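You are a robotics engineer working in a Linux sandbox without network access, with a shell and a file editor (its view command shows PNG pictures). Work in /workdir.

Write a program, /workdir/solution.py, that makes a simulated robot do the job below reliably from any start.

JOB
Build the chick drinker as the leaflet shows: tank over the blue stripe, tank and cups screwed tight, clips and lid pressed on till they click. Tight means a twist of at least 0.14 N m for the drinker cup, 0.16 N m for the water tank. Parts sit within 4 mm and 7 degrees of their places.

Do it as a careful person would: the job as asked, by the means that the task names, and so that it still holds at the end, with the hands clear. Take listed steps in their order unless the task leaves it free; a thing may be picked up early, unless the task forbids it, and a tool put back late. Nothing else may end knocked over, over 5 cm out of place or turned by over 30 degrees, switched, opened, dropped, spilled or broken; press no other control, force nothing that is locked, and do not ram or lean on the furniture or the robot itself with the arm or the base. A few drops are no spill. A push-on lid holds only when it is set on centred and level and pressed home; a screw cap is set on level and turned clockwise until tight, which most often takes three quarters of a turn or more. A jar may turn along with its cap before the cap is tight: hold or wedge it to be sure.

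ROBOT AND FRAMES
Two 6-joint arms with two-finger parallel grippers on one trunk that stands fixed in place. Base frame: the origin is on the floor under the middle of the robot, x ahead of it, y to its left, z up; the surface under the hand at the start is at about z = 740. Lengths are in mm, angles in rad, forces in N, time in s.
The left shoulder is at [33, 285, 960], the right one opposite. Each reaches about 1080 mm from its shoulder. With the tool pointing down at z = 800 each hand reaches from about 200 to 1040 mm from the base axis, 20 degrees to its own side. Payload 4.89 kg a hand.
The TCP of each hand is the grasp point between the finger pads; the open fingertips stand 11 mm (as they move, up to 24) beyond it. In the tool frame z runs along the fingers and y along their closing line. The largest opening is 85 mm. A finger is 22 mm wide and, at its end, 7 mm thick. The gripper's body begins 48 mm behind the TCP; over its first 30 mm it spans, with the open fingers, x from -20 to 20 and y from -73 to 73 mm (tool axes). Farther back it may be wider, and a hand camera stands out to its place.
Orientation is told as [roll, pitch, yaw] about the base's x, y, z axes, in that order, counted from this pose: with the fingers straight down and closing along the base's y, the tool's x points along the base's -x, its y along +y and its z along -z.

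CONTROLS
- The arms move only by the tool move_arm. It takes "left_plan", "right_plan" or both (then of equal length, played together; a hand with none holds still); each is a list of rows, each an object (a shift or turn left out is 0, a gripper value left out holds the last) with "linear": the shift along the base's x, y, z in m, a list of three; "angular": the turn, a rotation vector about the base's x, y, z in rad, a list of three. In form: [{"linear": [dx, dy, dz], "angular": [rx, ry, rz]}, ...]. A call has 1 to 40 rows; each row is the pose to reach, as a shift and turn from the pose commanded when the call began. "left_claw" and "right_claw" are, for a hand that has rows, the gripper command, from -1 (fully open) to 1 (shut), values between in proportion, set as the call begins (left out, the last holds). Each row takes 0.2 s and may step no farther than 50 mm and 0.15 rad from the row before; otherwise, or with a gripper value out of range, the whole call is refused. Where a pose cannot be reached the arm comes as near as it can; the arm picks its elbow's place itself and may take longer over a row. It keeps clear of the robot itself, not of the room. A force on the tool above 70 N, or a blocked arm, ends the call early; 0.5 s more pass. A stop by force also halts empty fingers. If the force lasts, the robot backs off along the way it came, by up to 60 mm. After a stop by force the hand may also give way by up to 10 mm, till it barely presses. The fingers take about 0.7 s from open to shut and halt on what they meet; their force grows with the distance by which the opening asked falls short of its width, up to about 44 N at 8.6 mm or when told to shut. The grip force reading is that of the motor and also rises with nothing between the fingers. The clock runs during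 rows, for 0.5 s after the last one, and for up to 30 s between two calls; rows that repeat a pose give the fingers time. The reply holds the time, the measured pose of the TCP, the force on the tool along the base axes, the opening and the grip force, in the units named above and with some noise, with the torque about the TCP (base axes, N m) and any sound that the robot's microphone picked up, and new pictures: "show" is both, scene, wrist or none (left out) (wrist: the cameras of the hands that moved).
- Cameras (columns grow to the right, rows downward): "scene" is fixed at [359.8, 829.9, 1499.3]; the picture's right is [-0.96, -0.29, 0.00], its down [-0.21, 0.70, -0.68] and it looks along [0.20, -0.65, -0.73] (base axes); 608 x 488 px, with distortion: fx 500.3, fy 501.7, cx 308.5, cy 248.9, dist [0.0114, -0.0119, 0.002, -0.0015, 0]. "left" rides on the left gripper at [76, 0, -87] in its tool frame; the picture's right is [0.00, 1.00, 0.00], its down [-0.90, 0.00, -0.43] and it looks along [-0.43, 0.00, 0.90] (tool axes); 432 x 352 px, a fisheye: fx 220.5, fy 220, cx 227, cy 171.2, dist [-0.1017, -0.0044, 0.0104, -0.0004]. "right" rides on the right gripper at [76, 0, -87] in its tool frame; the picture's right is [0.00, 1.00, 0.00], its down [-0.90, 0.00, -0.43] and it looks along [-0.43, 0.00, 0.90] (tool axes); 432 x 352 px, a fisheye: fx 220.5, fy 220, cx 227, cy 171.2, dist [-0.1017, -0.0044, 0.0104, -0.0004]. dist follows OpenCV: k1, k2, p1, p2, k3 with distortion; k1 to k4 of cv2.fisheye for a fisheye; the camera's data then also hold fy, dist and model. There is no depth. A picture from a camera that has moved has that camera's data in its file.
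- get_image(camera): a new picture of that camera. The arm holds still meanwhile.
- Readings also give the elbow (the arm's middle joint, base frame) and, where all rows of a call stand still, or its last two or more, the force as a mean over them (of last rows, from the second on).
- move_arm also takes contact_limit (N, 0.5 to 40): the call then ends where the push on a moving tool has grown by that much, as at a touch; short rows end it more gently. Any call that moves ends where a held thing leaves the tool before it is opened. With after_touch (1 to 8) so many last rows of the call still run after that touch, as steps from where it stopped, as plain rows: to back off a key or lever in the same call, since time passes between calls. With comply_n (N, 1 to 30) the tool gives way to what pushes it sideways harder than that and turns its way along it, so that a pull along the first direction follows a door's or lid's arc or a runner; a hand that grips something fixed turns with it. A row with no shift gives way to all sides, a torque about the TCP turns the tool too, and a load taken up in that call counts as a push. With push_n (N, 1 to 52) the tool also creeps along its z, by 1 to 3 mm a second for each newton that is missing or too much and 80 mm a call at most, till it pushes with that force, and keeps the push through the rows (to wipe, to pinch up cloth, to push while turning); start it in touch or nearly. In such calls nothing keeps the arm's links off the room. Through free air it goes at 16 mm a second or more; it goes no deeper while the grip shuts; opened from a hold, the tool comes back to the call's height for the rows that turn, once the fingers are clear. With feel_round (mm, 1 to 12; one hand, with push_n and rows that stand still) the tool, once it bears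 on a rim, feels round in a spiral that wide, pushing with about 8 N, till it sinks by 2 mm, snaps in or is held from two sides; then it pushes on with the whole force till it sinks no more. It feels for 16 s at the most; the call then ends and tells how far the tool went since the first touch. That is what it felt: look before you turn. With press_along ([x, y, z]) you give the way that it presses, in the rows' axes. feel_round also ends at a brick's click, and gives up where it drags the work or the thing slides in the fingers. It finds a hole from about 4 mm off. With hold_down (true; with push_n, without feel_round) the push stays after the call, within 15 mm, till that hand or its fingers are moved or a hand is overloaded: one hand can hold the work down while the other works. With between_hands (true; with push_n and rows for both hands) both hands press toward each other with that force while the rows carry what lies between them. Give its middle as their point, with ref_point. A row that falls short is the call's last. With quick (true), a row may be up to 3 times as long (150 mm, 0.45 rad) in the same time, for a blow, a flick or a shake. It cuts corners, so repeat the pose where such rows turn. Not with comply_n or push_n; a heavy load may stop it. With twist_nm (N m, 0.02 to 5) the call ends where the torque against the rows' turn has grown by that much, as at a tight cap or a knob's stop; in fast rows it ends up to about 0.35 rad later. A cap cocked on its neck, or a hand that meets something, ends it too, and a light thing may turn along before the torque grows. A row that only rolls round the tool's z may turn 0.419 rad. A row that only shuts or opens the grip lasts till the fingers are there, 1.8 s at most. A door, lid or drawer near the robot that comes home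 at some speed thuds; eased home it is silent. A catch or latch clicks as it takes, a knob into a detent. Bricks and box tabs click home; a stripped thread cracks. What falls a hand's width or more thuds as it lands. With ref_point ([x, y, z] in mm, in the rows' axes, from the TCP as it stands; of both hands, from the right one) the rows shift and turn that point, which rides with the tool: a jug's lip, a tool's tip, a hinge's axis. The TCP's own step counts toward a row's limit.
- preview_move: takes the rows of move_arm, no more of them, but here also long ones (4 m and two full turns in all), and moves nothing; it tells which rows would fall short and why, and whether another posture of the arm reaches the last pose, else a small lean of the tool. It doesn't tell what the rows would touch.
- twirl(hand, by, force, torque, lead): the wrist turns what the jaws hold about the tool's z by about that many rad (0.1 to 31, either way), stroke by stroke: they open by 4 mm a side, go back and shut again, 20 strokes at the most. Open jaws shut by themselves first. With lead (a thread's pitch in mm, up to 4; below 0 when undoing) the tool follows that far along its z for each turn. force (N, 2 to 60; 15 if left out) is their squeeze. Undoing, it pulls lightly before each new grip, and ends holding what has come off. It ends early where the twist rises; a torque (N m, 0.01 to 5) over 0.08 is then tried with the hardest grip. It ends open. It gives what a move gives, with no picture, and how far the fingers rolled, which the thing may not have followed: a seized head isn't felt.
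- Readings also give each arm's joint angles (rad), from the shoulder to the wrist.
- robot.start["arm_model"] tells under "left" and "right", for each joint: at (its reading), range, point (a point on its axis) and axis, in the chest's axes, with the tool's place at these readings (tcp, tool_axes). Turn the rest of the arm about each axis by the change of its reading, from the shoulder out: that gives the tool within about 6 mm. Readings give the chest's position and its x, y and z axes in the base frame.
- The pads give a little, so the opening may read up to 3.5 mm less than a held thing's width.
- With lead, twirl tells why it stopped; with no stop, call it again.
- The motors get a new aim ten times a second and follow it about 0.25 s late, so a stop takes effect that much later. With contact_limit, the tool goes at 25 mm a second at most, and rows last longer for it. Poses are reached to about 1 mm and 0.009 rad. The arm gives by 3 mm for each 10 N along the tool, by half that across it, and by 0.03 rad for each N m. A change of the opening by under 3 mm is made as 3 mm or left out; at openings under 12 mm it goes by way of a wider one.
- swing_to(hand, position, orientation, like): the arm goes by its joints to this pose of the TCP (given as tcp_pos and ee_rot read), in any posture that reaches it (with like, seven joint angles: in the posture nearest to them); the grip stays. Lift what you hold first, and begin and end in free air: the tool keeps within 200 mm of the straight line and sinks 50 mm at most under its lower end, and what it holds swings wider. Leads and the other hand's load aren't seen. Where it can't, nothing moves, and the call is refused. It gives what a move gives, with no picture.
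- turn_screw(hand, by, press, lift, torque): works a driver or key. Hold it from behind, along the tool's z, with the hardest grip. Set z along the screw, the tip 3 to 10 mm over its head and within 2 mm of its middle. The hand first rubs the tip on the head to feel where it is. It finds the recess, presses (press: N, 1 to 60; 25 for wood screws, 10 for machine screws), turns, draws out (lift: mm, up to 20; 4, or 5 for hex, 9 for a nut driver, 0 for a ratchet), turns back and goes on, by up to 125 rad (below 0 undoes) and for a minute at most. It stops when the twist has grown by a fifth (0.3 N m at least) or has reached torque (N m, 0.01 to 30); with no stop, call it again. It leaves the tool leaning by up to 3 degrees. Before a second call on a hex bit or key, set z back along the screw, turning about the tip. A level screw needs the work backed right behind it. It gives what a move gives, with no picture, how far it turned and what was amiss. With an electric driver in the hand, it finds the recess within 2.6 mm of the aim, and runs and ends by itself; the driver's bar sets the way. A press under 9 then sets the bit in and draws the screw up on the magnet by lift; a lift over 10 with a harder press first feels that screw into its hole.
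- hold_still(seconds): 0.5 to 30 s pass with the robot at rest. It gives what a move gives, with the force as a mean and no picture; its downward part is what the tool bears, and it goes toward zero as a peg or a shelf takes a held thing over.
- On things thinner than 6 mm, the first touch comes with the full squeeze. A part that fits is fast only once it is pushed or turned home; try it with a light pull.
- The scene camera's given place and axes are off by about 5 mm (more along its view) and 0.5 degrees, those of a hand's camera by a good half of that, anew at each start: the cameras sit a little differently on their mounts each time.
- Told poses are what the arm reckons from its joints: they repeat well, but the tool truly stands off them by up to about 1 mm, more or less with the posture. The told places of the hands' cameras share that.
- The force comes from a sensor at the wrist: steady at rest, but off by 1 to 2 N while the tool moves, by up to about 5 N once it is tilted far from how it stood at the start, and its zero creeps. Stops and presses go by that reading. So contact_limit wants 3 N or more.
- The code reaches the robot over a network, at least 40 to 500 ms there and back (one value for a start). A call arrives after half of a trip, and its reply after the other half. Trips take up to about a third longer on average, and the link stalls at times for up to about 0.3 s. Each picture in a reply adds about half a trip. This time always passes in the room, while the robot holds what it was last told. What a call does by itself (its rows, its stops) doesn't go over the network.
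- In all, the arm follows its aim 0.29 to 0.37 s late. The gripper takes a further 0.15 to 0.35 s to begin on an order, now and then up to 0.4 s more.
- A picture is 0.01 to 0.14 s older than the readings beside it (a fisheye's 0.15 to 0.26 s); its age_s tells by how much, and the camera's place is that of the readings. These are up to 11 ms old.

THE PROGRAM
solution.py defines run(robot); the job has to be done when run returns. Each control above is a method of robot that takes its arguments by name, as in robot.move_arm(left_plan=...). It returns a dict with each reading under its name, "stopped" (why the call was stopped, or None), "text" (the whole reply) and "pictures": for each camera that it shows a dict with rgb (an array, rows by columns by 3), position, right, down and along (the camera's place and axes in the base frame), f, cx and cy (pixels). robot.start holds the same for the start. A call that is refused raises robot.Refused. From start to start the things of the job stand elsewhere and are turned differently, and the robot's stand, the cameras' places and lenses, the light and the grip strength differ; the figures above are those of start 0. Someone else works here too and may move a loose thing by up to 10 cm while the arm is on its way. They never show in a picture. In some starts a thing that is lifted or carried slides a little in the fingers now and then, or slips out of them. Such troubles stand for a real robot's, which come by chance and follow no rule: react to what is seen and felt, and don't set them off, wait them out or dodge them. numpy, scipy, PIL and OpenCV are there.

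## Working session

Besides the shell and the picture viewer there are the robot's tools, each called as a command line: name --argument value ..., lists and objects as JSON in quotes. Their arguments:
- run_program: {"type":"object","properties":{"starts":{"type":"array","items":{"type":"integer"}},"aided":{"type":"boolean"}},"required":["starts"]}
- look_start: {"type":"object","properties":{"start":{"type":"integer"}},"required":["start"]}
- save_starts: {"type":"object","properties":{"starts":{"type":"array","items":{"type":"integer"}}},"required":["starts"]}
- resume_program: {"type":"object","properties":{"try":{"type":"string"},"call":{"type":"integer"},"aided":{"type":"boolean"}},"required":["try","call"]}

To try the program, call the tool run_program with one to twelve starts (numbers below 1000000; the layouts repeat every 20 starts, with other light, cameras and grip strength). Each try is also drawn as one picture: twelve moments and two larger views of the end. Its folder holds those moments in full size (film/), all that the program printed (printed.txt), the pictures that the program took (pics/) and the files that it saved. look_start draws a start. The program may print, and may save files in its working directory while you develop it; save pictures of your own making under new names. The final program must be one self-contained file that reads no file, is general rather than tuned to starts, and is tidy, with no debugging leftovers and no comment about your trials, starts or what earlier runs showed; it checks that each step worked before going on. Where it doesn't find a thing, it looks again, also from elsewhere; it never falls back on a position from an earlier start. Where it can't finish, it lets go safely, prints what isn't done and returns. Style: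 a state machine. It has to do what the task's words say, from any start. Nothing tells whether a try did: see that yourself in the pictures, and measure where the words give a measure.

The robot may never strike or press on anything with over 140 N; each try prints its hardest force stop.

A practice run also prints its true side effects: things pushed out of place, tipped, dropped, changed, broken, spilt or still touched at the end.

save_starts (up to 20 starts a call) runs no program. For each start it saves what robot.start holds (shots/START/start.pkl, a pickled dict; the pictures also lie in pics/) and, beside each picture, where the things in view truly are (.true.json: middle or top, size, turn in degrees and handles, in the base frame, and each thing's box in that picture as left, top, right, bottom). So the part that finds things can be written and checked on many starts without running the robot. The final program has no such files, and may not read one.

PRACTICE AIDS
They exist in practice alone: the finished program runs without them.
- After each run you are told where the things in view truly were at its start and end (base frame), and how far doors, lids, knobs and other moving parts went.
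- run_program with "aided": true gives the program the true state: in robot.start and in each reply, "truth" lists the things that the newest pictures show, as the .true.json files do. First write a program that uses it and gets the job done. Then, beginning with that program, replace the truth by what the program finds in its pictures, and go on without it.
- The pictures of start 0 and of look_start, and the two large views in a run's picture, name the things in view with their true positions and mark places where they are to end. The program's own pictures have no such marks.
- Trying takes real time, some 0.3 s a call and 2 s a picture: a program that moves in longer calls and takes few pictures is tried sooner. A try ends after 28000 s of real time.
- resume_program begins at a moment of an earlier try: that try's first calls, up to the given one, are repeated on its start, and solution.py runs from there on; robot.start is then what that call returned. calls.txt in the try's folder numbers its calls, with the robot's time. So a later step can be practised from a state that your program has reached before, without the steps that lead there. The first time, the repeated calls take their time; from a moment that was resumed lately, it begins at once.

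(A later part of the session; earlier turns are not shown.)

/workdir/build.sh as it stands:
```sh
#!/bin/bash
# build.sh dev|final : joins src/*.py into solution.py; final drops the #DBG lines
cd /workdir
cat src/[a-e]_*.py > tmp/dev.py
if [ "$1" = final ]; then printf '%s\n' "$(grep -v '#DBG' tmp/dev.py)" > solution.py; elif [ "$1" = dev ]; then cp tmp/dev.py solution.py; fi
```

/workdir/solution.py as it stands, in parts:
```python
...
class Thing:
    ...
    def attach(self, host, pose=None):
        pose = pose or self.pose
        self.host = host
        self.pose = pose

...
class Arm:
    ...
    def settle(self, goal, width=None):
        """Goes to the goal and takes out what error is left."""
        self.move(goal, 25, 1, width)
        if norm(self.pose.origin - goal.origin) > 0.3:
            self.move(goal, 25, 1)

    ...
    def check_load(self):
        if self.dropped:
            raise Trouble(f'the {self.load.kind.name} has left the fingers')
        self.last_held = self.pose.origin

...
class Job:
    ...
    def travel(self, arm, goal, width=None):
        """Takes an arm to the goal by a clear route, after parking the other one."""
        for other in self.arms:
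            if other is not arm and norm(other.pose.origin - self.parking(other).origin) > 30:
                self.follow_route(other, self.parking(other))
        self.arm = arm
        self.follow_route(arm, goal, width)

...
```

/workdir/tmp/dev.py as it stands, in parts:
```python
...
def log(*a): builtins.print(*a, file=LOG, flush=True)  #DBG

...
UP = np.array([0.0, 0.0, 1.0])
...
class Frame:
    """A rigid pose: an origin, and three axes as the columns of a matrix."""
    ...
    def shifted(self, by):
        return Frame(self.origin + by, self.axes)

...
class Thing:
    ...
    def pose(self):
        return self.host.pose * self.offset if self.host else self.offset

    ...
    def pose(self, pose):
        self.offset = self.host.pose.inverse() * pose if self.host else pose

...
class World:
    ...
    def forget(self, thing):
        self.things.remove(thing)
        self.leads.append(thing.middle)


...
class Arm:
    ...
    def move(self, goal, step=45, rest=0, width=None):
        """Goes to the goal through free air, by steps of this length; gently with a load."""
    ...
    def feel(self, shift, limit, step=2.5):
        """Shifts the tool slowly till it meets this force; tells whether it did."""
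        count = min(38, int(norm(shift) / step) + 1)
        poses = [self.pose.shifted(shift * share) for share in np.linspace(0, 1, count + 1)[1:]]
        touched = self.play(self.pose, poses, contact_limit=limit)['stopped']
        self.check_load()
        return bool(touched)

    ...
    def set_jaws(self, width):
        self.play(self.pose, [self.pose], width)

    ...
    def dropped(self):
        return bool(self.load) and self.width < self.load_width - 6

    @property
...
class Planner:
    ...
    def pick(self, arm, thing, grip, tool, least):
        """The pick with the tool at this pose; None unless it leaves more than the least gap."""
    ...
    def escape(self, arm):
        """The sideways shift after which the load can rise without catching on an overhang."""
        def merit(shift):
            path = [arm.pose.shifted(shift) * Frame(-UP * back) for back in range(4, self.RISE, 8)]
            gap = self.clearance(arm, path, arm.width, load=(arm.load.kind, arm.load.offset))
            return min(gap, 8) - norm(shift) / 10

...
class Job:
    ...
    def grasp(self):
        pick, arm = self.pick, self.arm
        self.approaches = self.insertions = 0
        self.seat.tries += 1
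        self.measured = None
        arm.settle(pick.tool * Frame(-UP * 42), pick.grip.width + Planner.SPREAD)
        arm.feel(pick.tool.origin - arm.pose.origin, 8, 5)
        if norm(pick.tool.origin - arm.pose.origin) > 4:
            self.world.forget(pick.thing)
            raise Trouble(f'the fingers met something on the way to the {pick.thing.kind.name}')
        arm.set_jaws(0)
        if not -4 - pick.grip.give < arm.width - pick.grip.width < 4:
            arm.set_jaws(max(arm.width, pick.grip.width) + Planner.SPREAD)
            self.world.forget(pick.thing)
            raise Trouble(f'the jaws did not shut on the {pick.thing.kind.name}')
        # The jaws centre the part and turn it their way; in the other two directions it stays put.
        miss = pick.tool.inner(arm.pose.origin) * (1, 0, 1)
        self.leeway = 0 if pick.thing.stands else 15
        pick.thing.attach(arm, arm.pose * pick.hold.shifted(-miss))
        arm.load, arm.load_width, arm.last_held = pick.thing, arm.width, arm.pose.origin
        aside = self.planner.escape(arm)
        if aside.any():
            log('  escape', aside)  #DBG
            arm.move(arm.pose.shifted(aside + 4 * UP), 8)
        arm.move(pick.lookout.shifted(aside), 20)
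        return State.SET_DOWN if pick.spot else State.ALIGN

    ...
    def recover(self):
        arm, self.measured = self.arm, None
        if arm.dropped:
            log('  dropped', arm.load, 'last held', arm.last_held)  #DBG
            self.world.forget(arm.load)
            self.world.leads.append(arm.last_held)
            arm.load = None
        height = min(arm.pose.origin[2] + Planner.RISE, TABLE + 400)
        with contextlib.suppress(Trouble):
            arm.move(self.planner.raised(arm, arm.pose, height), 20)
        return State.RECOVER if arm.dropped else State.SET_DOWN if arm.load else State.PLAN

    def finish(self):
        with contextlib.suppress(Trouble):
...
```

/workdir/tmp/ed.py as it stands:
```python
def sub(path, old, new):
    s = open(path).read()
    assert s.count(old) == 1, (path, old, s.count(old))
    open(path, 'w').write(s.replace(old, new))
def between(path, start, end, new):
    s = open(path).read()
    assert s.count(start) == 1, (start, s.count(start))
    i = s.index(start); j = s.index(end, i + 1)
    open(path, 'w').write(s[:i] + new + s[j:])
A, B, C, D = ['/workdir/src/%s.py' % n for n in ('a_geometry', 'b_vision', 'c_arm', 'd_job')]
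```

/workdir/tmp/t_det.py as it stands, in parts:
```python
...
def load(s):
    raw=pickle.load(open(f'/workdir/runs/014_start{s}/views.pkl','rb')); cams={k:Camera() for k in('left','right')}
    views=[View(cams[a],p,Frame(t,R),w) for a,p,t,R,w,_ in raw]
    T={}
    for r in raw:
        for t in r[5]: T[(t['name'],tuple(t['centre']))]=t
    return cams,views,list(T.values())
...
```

```bash
cd /workdir/tmp && cat > e48.py <<'E'
from ed import *
sub(C, "        return bool(self.load) and self.width < self.load_width - 6\n",
       "        return bool(self.load) and self.width < max(self.load_width - 6, 1)\n")
sub(D, """        if arm.dropped:
            log('  dropped', arm.load, 'last held', arm.last_held)  #DBG
            self.world.forget(arm.load)
            self.world.leads.append(arm.last_held)
            arm.load = None
""", """        if arm.dropped:
            arm.set_jaws(0)
            log('  dropped', arm.load, 'last held', arm.last_held, 'width', arm.width)  #DBG
            if arm.width > 2:  # the jaws have caught it by an edge
                arm.load.pose = arm.load.pose.shifted(-UP * arm.grip_depth / 2)
                arm.load_width, self.leeway = arm.width, 45
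            else:
                self.world.forget(arm.load)
                self.world.leads.append(arm.last_held)
                arm.load = None
""")
sub(C, """            path = [arm.pose.shifted(shift) * Frame(-UP * back) for back in range(4, self.RISE, 8)]
""", """            path = [arm.pose.shifted(share * shift + 2 * UP) for share in (0, 0.25, 0.5, 0.75)]
            path += [arm.pose.shifted(shift) * Frame(-UP * back) for back in range(4, self.RISE, 8)]
""")
E
python e48.py; cd ..; ./build.sh; cat tmp/log.sh; grep -l "escape" runs/*/log.txt | while read f; do echo $f $(grep -c escape $f); done; grep -h -A1 -B3 "escape" runs/0[34]*/log.txt | grep -E "escape|^ +#" | cut -c1-130 | grep -A1 escape | grep -v '^--' | paste - - | cut -c1-170
```

```text
#!/bin/bash
# log.sh RUN_GLOB [all]
f=$(ls -d /workdir/runs/$1 | tail -1)/log.txt
sed -E 's/stopped in row ([0-9]+) \((left|right) hand\): /r\1 /; s/the force on the tool changed by as much as was asked/TOUCH/; s/; the commanded pose.*(heard|$)/ \1/; s/np.float64//g' $f | grep -v "^      rate" | if [ "$2" = all ]; then cat; else grep -v -E "^    #[0-9]+ (picture|[0-9]+s)" ; fi
runs/018_start2/log.txt 1
runs/019_start4/log.txt 1
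runs/021_start4/log.txt 1
runs/022_start45/log.txt 1
runs/022_start49/log.txt 1
runs/031_start45/log.txt 1
runs/032_start51/log.txt 1
runs/032_start53/log.txt 2
runs/033_start62/log.txt 1
runs/034_start68/log.txt 5
runs/034_start69/log.txt 3
runs/034_start70/log.txt 2
runs/034_start72/log.txt 5
runs/035_start73/log.txt 1
runs/036_start100/log.txt 2
runs/036_start103/log.txt 7
runs/036_start104/log.txt 1
runs/036_start105/log.txt 1
runs/036_start106/log.txt 5
runs/036_start71/log.txt 4
runs/038_start105/log.txt 1
runs/040_start100/log.txt 6
runs/040_start101/log.txt 3
runs/040_start102/log.txt 2
runs/040_start103/log.txt 5
runs/040_start107/log.txt 5
runs/040_start108/log.txt 5
runs/040_start109/log.txt 4
runs/041_start110/log.txt 2
runs/041_start111/log.txt 3
runs/041_start112/log.txt 2
runs/041_start113/log.txt 6
runs/041_start114/log.txt 4
runs/041_start115/log.txt 3
runs/041_start116/log.txt 4
runs/041_start117/log.txt 4
  escape [-12.   0.   0.]	    #166 1403s r <657.9 23.4 794.3 y1.042 t-0.008> w12.7 F [ 0.2 -0.7 -0.5] T [0.13 0.02 0.  ]  
  escape [12.  0.  0.]	    #527 1513s l <778.3 383.8 782.3 y0.264 t-0.002> w17.7 F [-2.8  0.4 -0.2] T [-0.06 -0.4   0.02]  
  escape [8.49 8.49 0.  ]	    #128 263s l <813.5 424.6 772.3 y0.579 t-0.002> w14.0 F [ 0.   0.  -0.3] T [ 0.    0.02 -0.01]  
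  escape [-8.49  8.49  0.  ]	    #447 1165s r <982.2 -155.3 877.2 y0.530 t-0.246> w53.1 F [ 0.  -1.1  0. ] T [0.2  0.01 0.04]  
  escape [ -0. -12.   0.]	    #234 486s r <684.4 -84.9 783.9 y1.576 t-0.002> w48.8 F [ 0.2  1.2 -1.1] T [-0.15  0.03 -0.02]  
  escape [-12.   0.   0.]	    #114 306s r <631.0 207.3 808.9 y2.105 t-0.349> w22.0 F [-0.7 -0.2 -1.1] T [ 0.   -0.1   0.04]  
  escape [ 0. 12.  0.]	    #242 573s r <615.5 -138.6 772.4 y0.824 t-0.675> w14.0 F [-1.  -0.5 -1.4] T [ 0.1  -0.23 -0.01]  
  escape [8.49 8.49 0.  ]	    #681 1701s l <452.9 -257.5 794.4 y-1.307 t-0.006> w12.8 F [-1.7 -0.4 -0.6] T [ 0.08 -0.25  0.01]  
  escape [12.  0.  0.]	    #950 2334s l <773.7 306.4 789.1 y-1.318 t-0.003> w52.8 F [-1.6  0.  -1. ] T [ 0.02 -0.25  0.01]  
  escape [-8.49  8.49  0.  ]	    #1004 2430s l <646.7 41.9 782.0 y-0.127 t-0.006> w17.6 F [-1.4  0.1 -1. ] T [ 0.02 -0.21  0.02]  
  escape [12.  0.  0.]	    #316 718s r <863.2 -226.9 769.9 y-0.681 t-0.007> w36.1 F [-0.6 -0.5  0. ] T [ 0.06 -0.1  -0.01]  
  escape [12.  0.  0.]	    #673 1706s r <773.3 -119.3 775.2 y1.627 t-0.445> w29.7 F [-1.1  0.2 -1.8] T [ 0.06 -0.1  -0.04]  
  escape [-8.49  8.49  0.  ]	    #781 1946s l <777.1 164.5 874.3 y-0.537 t-0.115> w54.5 F [-0.6  0.5 -1. ] T [-0.05 -0.08  0.  ]  
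  escape [-16.97 -16.97   0.  ]	    #83 220s l <696.0 371.1 773.6 y2.636 t-0.009> w26.5 F [ 6.3  6.2 -2.2] T [0.03 0.09 0.79]  
  escape [ 8.49 -8.49  0.  ]	    #257 592s r <574.1 15.4 772.8 y-0.061 t-0.003> w13.6 F [ 0.2 -0.7  0. ] T [0.09 0.03 0.  ]  
  escape [ -0. -24.   0.]	    #83 221s l <705.3 430.1 784.4 y0.522 t-0.003> w30.8 F [ 0.3 -0.8 -0.6] T [ 0.12  0.06 -0.03]  
  escape [-8.49  8.49  0.  ]	    #302 724s l <748.7 272.2 772.7 y-2.355 t-0.002> w13.9 F [-0.6 -0.5 -0.3] T [ 0.07 -0.07 -0.03]  
  escape [12.  0.  0.]	    #494 1100s l <887.9 255.4 825.4 y-0.114 t-0.173> w49.9 F [-1.4 -0.6  1.3] T [ 0.04 -0.19 -0.03]  
  escape [12.  0.  0.]	    #918 2248s l <865.3 437.0 874.9 y-1.689 t-0.002> w54.4 F [-0.2 -1.5  0.1] T [ 0.18  0.03 -0.02]  
  escape [-8.49  8.49  0.  ]	    #1045 2586s l <746.9 265.4 781.4 y0.043 t-0.003> w17.6 F [ 0.1 -0.8  0.4] T [ 0.07  0.09 -0.02]  
  escape [12.  0.  0.]	    #126 246s l <818.4 417.4 773.1 y0.606 t-0.004> w13.9 F [-0.4  0.2 -0.5] T [-0.03 -0.05 -0.01]  
  escape [-8.49  8.49  0.  ]	    #122 332s l <630.3 223.1 774.4 y-1.355 t-0.007> w22.0 F [-0.9  0.2 -1.5] T [ 0.03 -0.15  0.  ]  
  escape [-12.   0.   0.]	    #184 503s l <625.5 167.2 773.8 y-1.801 t-0.004> w22.0 F [-0.4 -0.4 -1.6] T [ 0.09 -0.05  0.02]  
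  escape [ 8.49 -8.49  0.  ]	    #137 368s l <839.1 278.9 774.0 y1.369 t-0.008> w21.9 F [-0.1  0.3 -1.1] T [-0.06  0.01 -0.04]  
  escape [-8.49  8.49  0.  ]	    #276 753s l <632.0 269.7 774.1 y1.787 t-0.007> w21.9 F [-0.7 -0.1 -1. ] T [ 0.03 -0.11 -0.04]  
  escape [-8.49  8.49  0.  ]	    #437 1067s r <654.6 157.4 772.4 y0.020 t-0.616> w36.0 F [ 0.   1.2 -0.7] T [-0.14 -0.08 -0.11]  
  escape [-16.97  16.97   0.  ]	    #635 1565s l <699.4 429.4 785.9 y-1.241 t-0.250> w50.3 F [-0.9  0.   0.3] T [ 0.01 -0.14  0.02]  
  escape [-8.49  8.49  0.  ]	    #864 2234s l <657.2 351.9 795.2 y-0.076 t-0.120> w12.8 F [-1.1  0.   0.2] T [ 0.   -0.21 -0.03]  
  escape [ 0. 12.  0.]	    #950 2446s r <594.4 143.1 783.3 y1.560 t-0.398> w53.6 F [ 1.1  1.3 -1.2] T [-0.16  0.15  0.06]  
  escape [ 0. 12.  0.]	    #1017 2609s r <632.8 166.3 782.7 y1.566 t-0.003> w53.6 F [ 1.5  0.9 -1.7] T [-0.14  0.21  0.01]  
  escape [ 0. 12.  0.]	    #113 315s l <932.0 276.6 773.9 y-1.810 t-0.004> w22.1 F [ 0.3 -0.9 -1.1] T [0.14 0.04 0.01]  
  escape [12.  0.  0.]	    #117 326s l <764.4 426.6 774.3 y1.587 t-0.008> w21.8 F [-1.4  0.3 -0.4] T [-0.05 -0.19  0.  ]  
  escape [-16.97  16.97   0.  ]	    #114 302s l <574.3 270.5 774.7 y-1.327 t-0.004> w22.1 F [ 0.9  0.2 -0.6] T [ 0.    0.14 -0.01]  
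  escape [-16.97 -16.97   0.  ]	    #173 471s l <571.8 293.6 774.6 y1.798 t-0.004> w22.1 F [-0.1  0.4 -1.2] T [-0.03 -0.03  0.  ]  
  escape [-8.49  8.49  0.  ]	    #263 648s l <596.0 227.1 769.6 y-0.107 t-0.714> w44.9 F [1.5 0.2 0.8] T [ 0.03  0.29 -0.04]  
  escape [-8.49  8.49  0.  ]	    #575 1384s l <596.4 406.3 784.2 y0.097 t-0.006> w50.4 F [0.3 1.  0.2] T [-0.07  0.08  0.01]  
  escape [ 8.49 -8.49  0.  ]	    #1036 2648s l <778.3 233.4 784.2 y-0.298 t-0.250> w17.3 F [0.3 1.2 0.3] T [-0.16  0.04  0.06]  
  escape [-24.   0.   0.]	    #119 333s l <642.2 373.8 774.6 y-1.595 t-0.000> w22.0 F [ 1.   0.2 -1.5] T [-0.02  0.14  0.  ]  
  escape [-8.49  8.49  0.  ]	    #183 500s l <628.1 204.6 773.4 y-1.335 t-0.005> w22.0 F [ 1.4  0.  -1.7] T [0.01 0.17 0.  ]  
  escape [-8.49  8.49  0.  ]	    #687 1771s l <635.9 307.9 783.5 y-0.267 t-0.006> w24.8 F [ 1.1 -0.2 -0.8] T [0.04 0.14 0.  ]  
  escape [-8.49  8.49  0.  ]	    #880 2291s l <658.9 256.7 794.5 y-0.112 t-0.006> w12.8 F [ 1.7  0.3 -0.5] T [-0.04  0.22  0.  ]  
  escape [12.  0.  0.]	    #82 609s l <763.5 425.0 773.7 y1.597 t-0.002> w21.8 F [-1.   0.5 -0.5] T [-0.07 -0.13  0.  ]  
  escape [ 8.49 -8.49  0.  ]	    #114 310s l <805.8 368.7 774.9 y1.585 t-0.004> w22.0 F [-0.6 -0.4 -1.6] T [ 0.08 -0.08  0.01]  
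  escape [-8.49  8.49  0.  ]	    #177 487s l <631.7 126.3 773.8 y-1.764 t-0.002> w22.0 F [-0.2 -1.1 -0.4] T [ 0.19 -0.04  0.01]  
  escape [-8.49  8.49  0.  ]	    #279 683s r <650.7 157.9 772.6 y-0.025 t-0.007> w13.6 F [ 0.1 -0.5 -0.3] T [ 0.08  0.   -0.01]  
  escape [-8.49  8.49  0.  ]	    #442 1005s r <647.0 146.3 784.2 y-0.065 t-0.002> w48.9 F [-0.7  0.2 -0.6] T [-0.02 -0.1  -0.01]  
  escape [ 8.49 -8.49  0.  ]	    #797 2093s r <778.2 -9.5 772.6 y1.833 t-0.619> w28.0 F [-1.8 -0.6  0.2] T [-0.02 -0.28 -0.14]  
  escape [-12.   0.   0.]	    #957 2466s r <623.2 141.1 780.2 y1.384 t-0.794> w54.5 F [-0.4 -0.7 -2.2] T [ 0.12 -0.16  0.01]  
  escape [-8.49  8.49  0.  ]	    #153 474s l <753.8 -17.4 874.8 y-1.045 t-0.005> w54.1 F [ 0.3  0.  -0.1] T [ 0.02  0.06 -0.03]  
  escape [ 8.49 -8.49  0.  ]	    #170 505s l <812.9 -20.5 774.4 y-1.587 t-0.003> w22.1 F [ 0.2  0.5 -1.2] T [-0.06  0.03 -0.03]  
  escape [-8.49  8.49  0.  ]	    #232 677s l <629.3 175.4 774.2 y-1.798 t-0.004> w22.1 F [ 0.3  0.3 -1.1] T [-0.02  0.05 -0.01]  
  escape [ 8.49 -8.49  0.  ]	    #132 353s r <597.8 162.1 772.6 y2.318 t-0.003> w37.6 F [-9.8  3.9 -2.4] T [ 0.14  0.14 -1.14]  
  escape [-8.49  8.49  0.  ]	    #165 447s r <579.5 207.1 785.2 y1.775 t-0.016> w22.0 F [ 0.6 -0.4 -1.4] T [0.06 0.12 0.  ]  
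  escape [-8.49  8.49  0.  ]	    #117 324s l <644.9 268.6 777.3 y-1.702 t-0.007> w21.9 F [-0.8 -0.2 -1.3] T [ 0.05 -0.1  -0.03]  
  escape [-8.49  8.49  0.  ]	    #290 722s l <651.2 350.4 769.7 y0.037 t-0.672> w44.9 F [-3.2  0.8  0.1] T [-0.09 -0.28 -0.09]  
  escape [-8.49  8.49  0.  ]	    #419 1017s l <644.8 208.5 772.3 y0.007 t-0.004> w24.0 F [-0.6 -0.6 -0.1] T [ 0.09 -0.11  0.01]  
  escape [-8.49  8.49  0.  ]	    #750 2009s l <659.1 182.2 794.2 y0.063 t-0.001> w12.8 F [-0.3 -0.5  0.5] T [ 0.07 -0.08 -0.04]  
  escape [-8.49  8.49  0.  ]	    #1103 2908s l <646.0 233.2 782.0 y-0.024 t-0.003> w17.7 F [ 0.1 -0.1  0.7] T [ 0.    0.01 -0.04]  
  escape [-8.49  8.49  0.  ]	    #115 311s l <730.2 71.0 774.1 y-1.803 t-0.000> w22.1 F [ 0.2 -0.5 -0.8] T [ 0.08 -0.01  0.  ]  
  escape [-8.49  8.49  0.  ]	    #172 464s l <732.5 138.7 774.5 y-1.365 t-0.006> w22.1 F [ 0.7 -0.7 -1.1] T [ 0.12  0.06 -0.01]  
  escape [-8.49  8.49  0.  ]	    #371 835s r <747.0 114.5 772.8 y-0.011 t-0.006> w23.9 F [ 0.1 -0.2 -1. ] T [0.04 0.02 0.  ]  
  escape [-8.49  8.49  0.  ]	    #853 2231s r <740.4 50.0 774.0 y0.264 t-0.702> w14.3 F [-2.1  1.4 -2.3] T [-0.09 -0.4  -0.19]  
  escape [8.49 8.49 0.  ]	    #1174 3044s r <771.5 268.6 767.7 y-3.127 t-0.995> w15.6 F [-2.8  2.1 -2.5] T [-0.17 -0.46 -0.25]  
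  escape [ 0. 24.  0.]	    #172 485s r <650.3 56.5 774.6 y1.686 t-0.003> w21.8 F [-0.3 -0.5 -1.4] T [ 0.06 -0.06 -0.02]  
  escape [-8.49  8.49  0.  ]	    #461 1121s r <658.2 103.1 771.5 y2.985 t-0.092> w24.2 F [-2.1 -0.6 -1. ] T [ 0.09 -0.3   0.  ]  
  escape [ 8.49 -8.49  0.  ]	    #608 1522s l <821.8 181.2 783.5 y-0.059 t-0.004> w49.5 F [ 1.6  0.2 -0.7] T [ 0.    0.24 -0.01]  
  escape [-8.49  8.49  0.  ]	    #1137 3035s l <643.4 204.0 791.7 y-0.269 t-0.119> w53.4 F [ 2.8 -0.8 -1.1] T [ 0.18  0.34 -0.01]  
  escape [-8.49  8.49  0.  ]	    #1194 3146s l <646.3 162.5 781.8 y-0.255 t-0.007> w17.2 F [ 2.9 -0.9 -1.5] T [ 0.2   0.41 -0.01]  
  escape [-24.   0.   0.]	    #114 299s l <714.2 112.0 774.4 y-1.345 t-0.006> w22.0 F [-0.3  0.3 -1.2] T [-0.04 -0.04  0.02]  
  escape [-8.49  8.49  0.  ]	    #177 477s l <727.1 68.4 774.5 y-1.810 t-0.003> w22.0 F [-0.3  0.2 -1.7] T [-0.02 -0.04  0.03]  
  escape [-8.49  8.49  0.  ]	    #407 921s l <759.6 -49.4 770.3 y0.063 t-0.007> w36.0 F [0.2 0.5 0.7] T [-0.06  0.02  0.01]  
  escape [-8.49  8.49  0.  ]	    #516 1139s r <747.0 39.5 784.0 y0.091 t-0.005> w48.6 F [ 0.  -0.5  0.2] T [ 0.12  0.01 -0.05]  
  escape [ -0. -24.   0.]	    #733 1898s l <898.7 -39.6 785.5 y-0.781 t-0.248> w50.5 F [-1.2  0.9 -1. ] T [-0.14 -0.18  0.  ]  
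  escape [ 8.49 -8.49  0.  ]	    #866 2264s l <814.0 119.3 796.2 y-0.001 t-0.246> w12.8 F [0.  0.2 0. ] T [-0.03 -0.04  0.  ]  
  escape [-8.49  8.49  0.  ]	    #121 339s l <730.3 146.9 837.2 y-1.581 t-0.044> w22.4 F [13.4 -4.3 -3.1] T [-0.3  -0.17 -0.23]  
  escape [-16.97  16.97   0.  ]	    #1066 3130s l <842.8 347.7 783.6 y-2.093 t-0.008> w54.4 F [ 0.8 -0.5 -0.5] T [0.   0.18 0.01]  
  escape [12.  0.  0.]	    #1253 3714s l <777.5 382.1 782.5 y0.257 t-0.004> w17.7 F [ 0.  -0.1 -0.5] T [-0.04  0.05 -0.02]  
  escape [-8.49  8.49  0.  ]	    #82 224s l <832.0 198.8 838.0 y-1.583 t-0.010> w22.0 F [12.4 -4.5 -1.9] T [-0.05 -0.36 -0.3 ]  
  escape [-8.49  8.49  0.  ]	    #945 2535s l <734.3 264.4 780.4 y-0.002 t-0.003> w59.6 F [-1.5 -0.2  0.1] T [ 0.04 -0.21  0.01]  
  escape [12.  0.  0.]	    #285 847s l <571.5 281.9 784.6 y1.792 t-0.004> w22.0 F [-1.6  1.3 -0.7] T [-0.2  -0.21 -0.03]  
  escape [ 0. 12.  0.]	    #387 1073s l <739.8 420.2 770.7 y-0.675 t-0.002> w44.8 F [-0.9  1.4  0.1] T [-0.2  -0.12 -0.01]  
  escape [-16.97  16.97   0.  ]	    #451 1214s l <784.2 468.3 768.5 y-1.238 t-0.799> w44.8 F [-0.2 -0.6  0.9] T [ 0.22  0.04 -0.01]  
  escape [8.49 8.49 0.  ]	    #509 1328s l <815.3 421.5 771.9 y0.774 t-0.003> w14.0 F [-1.3  0.8  1.1] T [-0.13 -0.18  0.  ]  
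  escape [ 8.49 -8.49  0.  ]	    #612 1542s r <790.6 -37.6 771.0 y-0.059 t-0.062> w24.0 F [ 0.3 -1.2  0. ] T [ 0.17  0.07 -0.01]  
  escape [ 8.49 -8.49  0.  ]	    #782 2000s l <862.7 44.2 783.9 y-0.066 t-0.033> w50.0 F [-2.1  1.6 -0.2] T [-0.23 -0.26  0.01]  
  escape [24.  0.  0.]	    #110 284s l <740.2 305.2 784.5 y1.260 t-0.016> w22.1 F [-0.9  0.2 -0.6] T [ 0.   -0.13 -0.02]  
  escape [-16.97  16.97   0.  ]	    #173 472s r <684.0 197.6 774.2 y1.302 t-0.002> w22.1 F [ 0.4 -1.  -2.1] T [0.14 0.06 0.  ]  
  escape [ 8.49 -8.49  0.  ]	    #324 852s l <927.5 350.3 767.0 y0.522 t-0.002> w46.5 F [-1.1  0.   0.4] T [ 0.   -0.16 -0.01]  
  escape [ 8.49 -8.49  0.  ]	    #825 2280s l <784.4 -122.8 794.5 y0.988 t-0.009> w12.9 F [-1.4  1.  -0.6] T [-0.16 -0.2  -0.01]  
  escape [-16.97 -16.97   0.  ]	    #86 212s l <661.3 315.0 794.7 y-0.292 t-0.114> w22.0 F [ 0.2  0.2 -1.9] T [-0.04  0.03 -0.01]  
  escape [-8.49  8.49  0.  ]	    #146 374s l <658.0 327.4 784.3 y-0.035 t-0.009> w22.0 F [ 0.   0.2 -1.1] T [-0.01  0.   -0.01]  
  escape [ 0. 12.  0.]	    #578 1410s r <874.9 -69.7 784.7 y-0.759 t-0.164> w50.0 F [ 0.8  1.3 -0.1] T [-0.18  0.12 -0.01]  
  escape [-8.49  8.49  0.  ]	    #89 256s l <680.7 97.2 838.1 y-1.582 t-0.010> w22.0 F [14.3 -4.2 -1.8] T [-0.38 -0.23 -0.25]  
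  escape [ 8.49 -8.49  0.  ]	    #157 468s l <488.7 -110.6 776.1 y-2.091 t-0.003> w22.0 F [ 0.2  0.1 -1.5] T [-0.07  0.06  0.  ]  
  escape [ 0. 24.  0.]	    #403 1002s r <794.1 -6.3 874.8 y1.044 t-0.008> w54.0 F [-0.2 -0.3 -0.4] T [ 0.04 -0.05  0.01]  
  escape [-12.   0.   0.]	    #774 2030s l <829.4 -21.8 783.9 y-0.143 t-0.004> w50.2 F [-0.2 -0.2 -0.8] T [-0.02 -0.03  0.03]  
  escape [ -0. -24.   0.]	    #82 226s l <699.3 277.6 774.4 y1.570 t-0.004> w28.8 F [-0.6  0.1 -0.5] T [-0.05 -0.07 -0.03]  
  escape [ 8.49 -8.49  0.  ]	    #361 877s l <876.7 114.5 772.3 y0.087 t-0.004> w24.0 F [-0.7  0.5  0. ] T [-0.08 -0.1   0.01]  
  escape [24.  0.  0.]	    #518 1358s l <852.2 176.7 822.0 y-3.073 t-0.278> w50.5 F [-0.6  0.5  0.7] T [-0.11 -0.09  0.04]  
  escape [ -0. -24.   0.]	    #900 2367s r <791.1 67.3 784.4 y2.311 t-0.204> w52.5 F [-0.4  0.9  0.6] T [-0.13 -0.02  0.  ]  
```

```bash
cd /workdir/tmp && cat > e49.py <<'E'
from ed import *
sub(C, """            path = [arm.pose.shifted(share * shift + 2 * UP) for share in (0, 0.25, 0.5, 0.75)]
            path += [arm.pose.shifted(shift) * Frame(-UP * back) for back in range(4, self.RISE, 8)]
""", """            path = [arm.pose.shifted(shift) * Frame(-UP * back) for back in range(4, self.RISE, 8)]
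""")
sub(D, """        aside = self.planner.escape(arm)
        if aside.any():
            log('  escape', aside)  #DBG
            arm.move(arm.pose.shifted(aside + 4 * UP), 8)
        arm.move(pick.lookout.shifted(aside), 20)
""", """        start, aside = arm.pose.origin, self.planner.escape(arm)
        if aside.any():
            log('  escape', aside)  #DBG
            arm.feel(aside + 4 * UP, 5, 1)
        arm.move(pick.lookout.shifted((arm.pose.origin - start) * (1, 1, 0)), 20)
""")
E
python e49.py; cat exp_inject4.py
```

```text
class Inject(Job):
    MOST_TROUBLES = 60

    def align(self):
        arm, seat, world = self.arm, self.seat, self.world
        self.done = getattr(self, 'done', [])
        th = arm.load
        landing = self.planner.landing(arm, th, th.offset, arm.width, seat)
        if landing and self.done.count(seat.part) < 1 + (seat.part == 'pipe'):
            self.done.append(seat.part)
            rnd = np.random.default_rng(int(abs(arm.pose.origin[0] * 10)))
            self.travel(arm, arm.pose)
            corners = [arm.pose, *self.planner.route(arm, landing.lookout, arm.width)]
            legs = [(i, p) for i, (a, b) in enumerate(zip(corners, corners[1:])) for p in arm.sweep(a, b, 24)]
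            i, goal = legs[int(len(legs) * rnd.uniform(0.35, 1))]
            log('INJECT', seat.part, goal)
            for corner in corners[1:i + 1]:
                arm.move(corner)
            arm.move(goal)
            arm.set_jaws(arm.width + 10)
            arm.play(arm.pose, [arm.pose] * 3)
            arm.set_jaws(0)
            arm.check_load()
        return super().align()


def run(robot):
    Inject(robot).run()
```

```bash
cd /workdir && cat > tmp/exp_inject5.py <<'E'


class Inject(Job):
    MOST_TROUBLES = 60
    done = []

    def align(self):
        arm, seat = self.arm, self.seat
        th = arm.load
        landing = self.planner.landing(arm, th, th.offset, arm.width, seat)
        if landing and seat.part == 'pipe' and 'pipe' not in self.done:
            self.done.append('pipe')
            self.travel(arm, landing.lookout)
            log('INJECT pipe')
            arm.move(arm.pose.shifted(-UP * 25))
            arm.set_jaws(arm.width + 10)
            arm.move(arm.pose.shifted(UP * 25))
            arm.set_jaws(0)
            arm.check_load()
        return super().align()

    def grasp(self):
        pick, arm = self.pick, self.arm
        name = pick.thing.kind.name
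        if name in ('tank', 'cup', 'strainer') and name not in self.done and pick.thing.stands:
            self.done.append(name)
            log('INJECT rim', name)
            self.measured = None
            depth = dict(tank=0, cup=8, strainer=4)[name]
            tool = pick.tool * Frame((0, pick.grip.width / 2 - 1.5, -depth - 3))
            arm.settle(tool * Frame(-UP * 42), 20)
            arm.feel(tool.origin - arm.pose.origin, 8, 5)
            arm.set_jaws(0)
            pick.thing.attach(arm, arm.pose * pick.hold)
            arm.load, arm.load_width, arm.last_held = pick.thing, pick.grip.width, arm.pose.origin
            arm.move(pick.lookout, 20)
        return super().grasp()


def run(robot):
    Inject(robot).run()
E
./build.sh dev && cat tmp/exp_inject5.py >> solution.py && python -c "import solution"
```

```text
(no output)
```

run_program --starts '[127,112,116,124]' --aided true

```text
start 127: the program ran to its end; ended at 2580 s after 991 calls; force stops 0; side effects: none; picture: runs/044_start127/film.png
truly, at the start (base frame, mm): square pipe middle [704.0, 64.0, 755.0], turned -86.0 degrees; end plug middle [966.0, 192.0, 752.0], turned 137.0 degrees; end plug middle [690.0, 381.0, 752.0], turned 119.0 degrees; cup float middle [589.0, 69.0, 761.0], turned -67.0 degrees; cup float middle [855.0, -400.0, 761.0], turned -169.0 degrees; cup float middle [627.0, -396.0, 761.0], turned 76.0 degrees; tank strainer middle [790.0, -195.0, 760.0], turned 157.0 degrees; saddle clip middle [961.0, 62.0, 749.0], turned -28.0 degrees; saddle clip middle [781.0, 363.0, 749.0], turned 161.0 degrees; drinker cup middle [876.0, -267.0, 759.0], turned 146.0 degrees; drinker cup middle [891.0, -161.0, 759.0], turned -116.0 degrees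; drinker cup middle [639.0, -216.0, 759.0], turned 108.0 degrees; water tank middle [1027.0, -277.0, 810.0], turned -143.0 degrees; tank lid middle [868.0, 348.0, 754.0], turned 116.0 degrees; drinker stand middle [835.0, 80.0, 779.0], turned -90.0 degrees
truly, at the end (base frame, mm): square pipe middle [835.0, 79.0, 811.0], turned -90.0 degrees; end plug middle [834.0, -83.0, 807.0], turned -90.0 degrees; end plug middle [835.0, 242.0, 807.0], turned 90.0 degrees; cup float middle [835.0, -40.0, 855.0], turned -51.0 degrees; cup float middle [835.0, 39.0, 855.0], turned -78.0 degrees; cup float middle [835.0, 118.0, 855.0], turned 129.0 degrees; tank strainer middle [835.0, 201.0, 954.0], turned 174.0 degrees; saddle clip middle [835.0, 160.0, 814.0], turned -90.0 degrees; saddle clip middle [834.0, 0.0, 814.0], turned 89.0 degrees; drinker cup middle [835.0, 119.0, 837.0], turned 151.0 degrees; drinker cup middle [834.0, -41.0, 837.0], turned -120.0 degrees; drinker cup middle [835.0, 39.0, 837.0], turned 138.0 degrees; water tank middle [835.0, 201.0, 888.0], turned -94.0 degrees; tank lid middle [835.0, 201.0, 981.0], turned 101.0 degrees; drinker stand middle [835.0, 80.0, 779.0], turned -90.0 degrees
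align: the pipe has left the fingers
set_down: the right arm fell short
grasp: the jaws did not shut on the clip
align: the clip has left the fingers
align: the plug has left the fingers
align: the plug has left the fingers
grasp: the cup has left the fingers
set_down: the float has left the fingers
grasp: the strainer has left the fingers
grasp: the tank has left the fingers
The drinker is built.

start 112: the program ran to its end; ended at 1992 s after 767 calls; force stops 0; side effects: none; picture: runs/044_start112/film.png
truly, at the start (base frame, mm): square pipe middle [727.0, 279.0, 755.0], turned -92.0 degrees; end plug middle [876.0, 603.0, 752.0], turned 147.0 degrees; end plug middle [956.0, 302.0, 752.0], turned -155.0 degrees; cup float middle [642.0, -47.0, 761.0], turned -58.0 degrees; cup float middle [749.0, 77.0, 761.0], turned 83.0 degrees; cup float middle [720.0, -93.0, 761.0], turned -136.0 degrees; tank strainer middle [749.0, 3.0, 760.0], turned 142.0 degrees; saddle clip middle [641.0, 425.0, 749.0], turned -41.0 degrees; saddle clip middle [824.0, 495.0, 749.0], turned 174.0 degrees; drinker cup middle [868.0, -130.0, 759.0], turned -11.0 degrees; drinker cup middle [982.0, 189.0, 759.0], turned 95.0 degrees; drinker cup middle [882.0, -50.0, 759.0], turned 168.0 degrees; water tank middle [657.0, -263.0, 810.0], turned 27.0 degrees; tank lid middle [1103.0, 424.0, 754.0], turned -89.0 degrees; drinker stand middle [835.0, 230.0, 779.0], turned -90.0 degrees
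truly, at the end (base frame, mm): square pipe middle [834.0, 229.0, 811.0], turned -90.0 degrees; end plug middle [833.0, 392.0, 807.0], turned 90.0 degrees; end plug middle [836.0, 67.0, 807.0], turned -90.0 degrees; cup float middle [835.0, 269.0, 855.0], turned -57.0 degrees; cup float middle [836.0, 109.0, 855.0], turned 98.0 degrees; cup float middle [835.0, 189.0, 855.0], turned -90.0 degrees; tank strainer middle [834.0, 351.0, 954.0], turned -176.0 degrees; saddle clip middle [834.0, 150.0, 814.0], turned -89.0 degrees; saddle clip middle [834.0, 310.0, 814.0], turned 90.0 degrees; drinker cup middle [834.0, 269.0, 837.0], turned 10.0 degrees; drinker cup middle [835.0, 109.0, 837.0], turned 88.0 degrees; drinker cup middle [835.0, 189.0, 837.0], turned -178.0 degrees; water tank middle [834.0, 351.0, 888.0], turned 88.0 degrees; tank lid middle [834.0, 351.0, 981.0], turned -85.0 degrees; drinker stand middle [834.0, 230.0, 779.0], turned -90.0 degrees
align: the pipe has left the fingers
grasp: the cup has left the fingers
grasp: the tank has left the fingers
grasp: the strainer has left the fingers
The drinker is built.

start 116: the program ran to its end; ended at 1909 s after 676 calls; force stops 0; side effects: none; picture: runs/044_start116/film.png
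truly, at the start (base frame, mm): square pipe middle [570.0, 158.0, 755.0], turned -94.0 degrees; end plug middle [615.0, 360.0, 752.0], turned 128.0 degrees; end plug middle [452.0, 333.0, 752.0], turned 171.0 degrees; cup float middle [495.0, -279.0, 761.0], turned -175.0 degrees; cup float middle [700.0, -167.0, 761.0], turned 158.0 degrees; cup float middle [671.0, -98.0, 761.0], turned -31.0 degrees; tank strainer middle [479.0, -37.0, 760.0], turned 116.0 degrees; saddle clip middle [516.0, 379.0, 749.0], turned -31.0 degrees; saddle clip middle [400.0, 204.0, 749.0], turned -171.0 degrees; drinker cup middle [548.0, -219.0, 759.0], turned 89.0 degrees; drinker cup middle [727.0, -236.0, 759.0], turned 168.0 degrees; drinker cup middle [640.0, -402.0, 759.0], turned 23.0 degrees; water tank middle [794.0, -30.0, 810.0], turned 31.0 degrees; tank lid middle [739.0, 466.0, 754.0], turned -153.0 degrees; drinker stand middle [685.0, 130.0, 779.0], turned -90.0 degrees; leaflet middle [959.0, 72.0, 873.0], turned -91.0 degrees
truly, at the end (base frame, mm): square pipe middle [685.0, 129.0, 811.0], turned -90.0 degrees; end plug middle [685.0, -33.0, 807.0], turned -90.0 degrees; end plug middle [684.0, 292.0, 807.0], turned 90.0 degrees; cup float middle [685.0, 169.0, 855.0], turned -129.0 degrees; cup float middle [685.0, 90.0, 855.0], turned 174.0 degrees; cup float middle [685.0, 10.0, 855.0], turned -16.0 degrees; tank strainer middle [685.0, 251.0, 954.0], turned 162.0 degrees; saddle clip middle [685.0, 210.0, 814.0], turned -90.0 degrees; saddle clip middle [685.0, 50.0, 814.0], turned 90.0 degrees; drinker cup middle [685.0, 9.0, 837.0], turned 105.0 degrees; drinker cup middle [685.0, 89.0, 837.0], turned -151.0 degrees; drinker cup middle [685.0, 169.0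, 837.0], turned 98.0 degrees; water tank middle [685.0, 251.0, 888.0], turned 47.0 degrees; tank lid middle [685.0, 251.0, 981.0], turned 177.0 degrees; drinker stand middle [685.0, 130.0, 779.0], turned -90.0 degrees
align: the pipe has left the fingers
grasp: the cup has left the fingers
grasp: the tank has left the fingers
grasp: the strainer has left the fingers
The drinker is built.

start 124: the program ran to its end; ended at 2190 s after 771 calls; force stops 0; side effects: none; picture: runs/044_start124/film.png
truly, at the start (base frame, mm): square pipe middle [557.0, 224.0, 755.0], turned -174.0 degrees; end plug middle [898.0, 472.0, 752.0], turned -60.0 degrees; end plug middle [603.0, 505.0, 752.0], turned 122.0 degrees; cup float middle [614.0, 14.0, 761.0], turned -129.0 degrees; cup float middle [719.0, 93.0, 761.0], turned 68.0 degrees; cup float middle [866.0, -23.0, 761.0], turned -78.0 degrees; tank strainer middle [942.0, 153.0, 760.0], turned 10.0 degrees; saddle clip middle [747.0, 142.0, 749.0], turned 102.0 degrees; saddle clip middle [977.0, 352.0, 749.0], turned -95.0 degrees; drinker cup middle [722.0, 5.0, 759.0], turned 101.0 degrees; drinker cup middle [746.0, -269.0, 759.0], turned -154.0 degrees; drinker cup middle [953.0, -287.0, 759.0], turned 52.0 degrees; water tank middle [905.0, -153.0, 810.0], turned 52.0 degrees; tank lid middle [705.0, 387.0, 754.0], turned -28.0 degrees; drinker stand middle [835.0, 230.0, 779.0], turned -90.0 degrees
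truly, at the end (base frame, mm): square pipe middle [834.0, 229.0, 811.0], turned -90.0 degrees; end plug middle [834.0, 67.0, 807.0], turned -90.0 degrees; end plug middle [835.0, 392.0, 807.0], turned 90.0 degrees; cup float middle [835.0, 269.0, 855.0], turned -115.0 degrees; cup float middle [835.0, 110.0, 855.0], turned 81.0 degrees; cup float middle [835.0, 190.0, 855.0], turned -80.0 degrees; tank strainer middle [835.0, 351.0, 954.0], turned 68.0 degrees; saddle clip middle [835.0, 150.0, 814.0], turned 90.0 degrees; saddle clip middle [835.0, 310.0, 814.0], turned -90.0 degrees; drinker cup middle [834.0, 109.0, 837.0], turned 76.0 degrees; drinker cup middle [834.0, 189.0, 837.0], turned -137.0 degrees; drinker cup middle [835.0, 269.0, 837.0], turned 83.0 degrees; water tank middle [835.0, 351.0, 888.0], turned 99.0 degrees; tank lid middle [835.0, 351.0, 981.0], turned -58.0 degrees; drinker stand middle [835.0, 230.0, 779.0], turned -90.0 degrees
align: the pipe has left the fingers
grasp: the jaws did not shut on the pipe
grasp: the cup has left the fingers
grasp: the tank has left the fingers
grasp: the strainer has left the fingers
The drinker is built.
```

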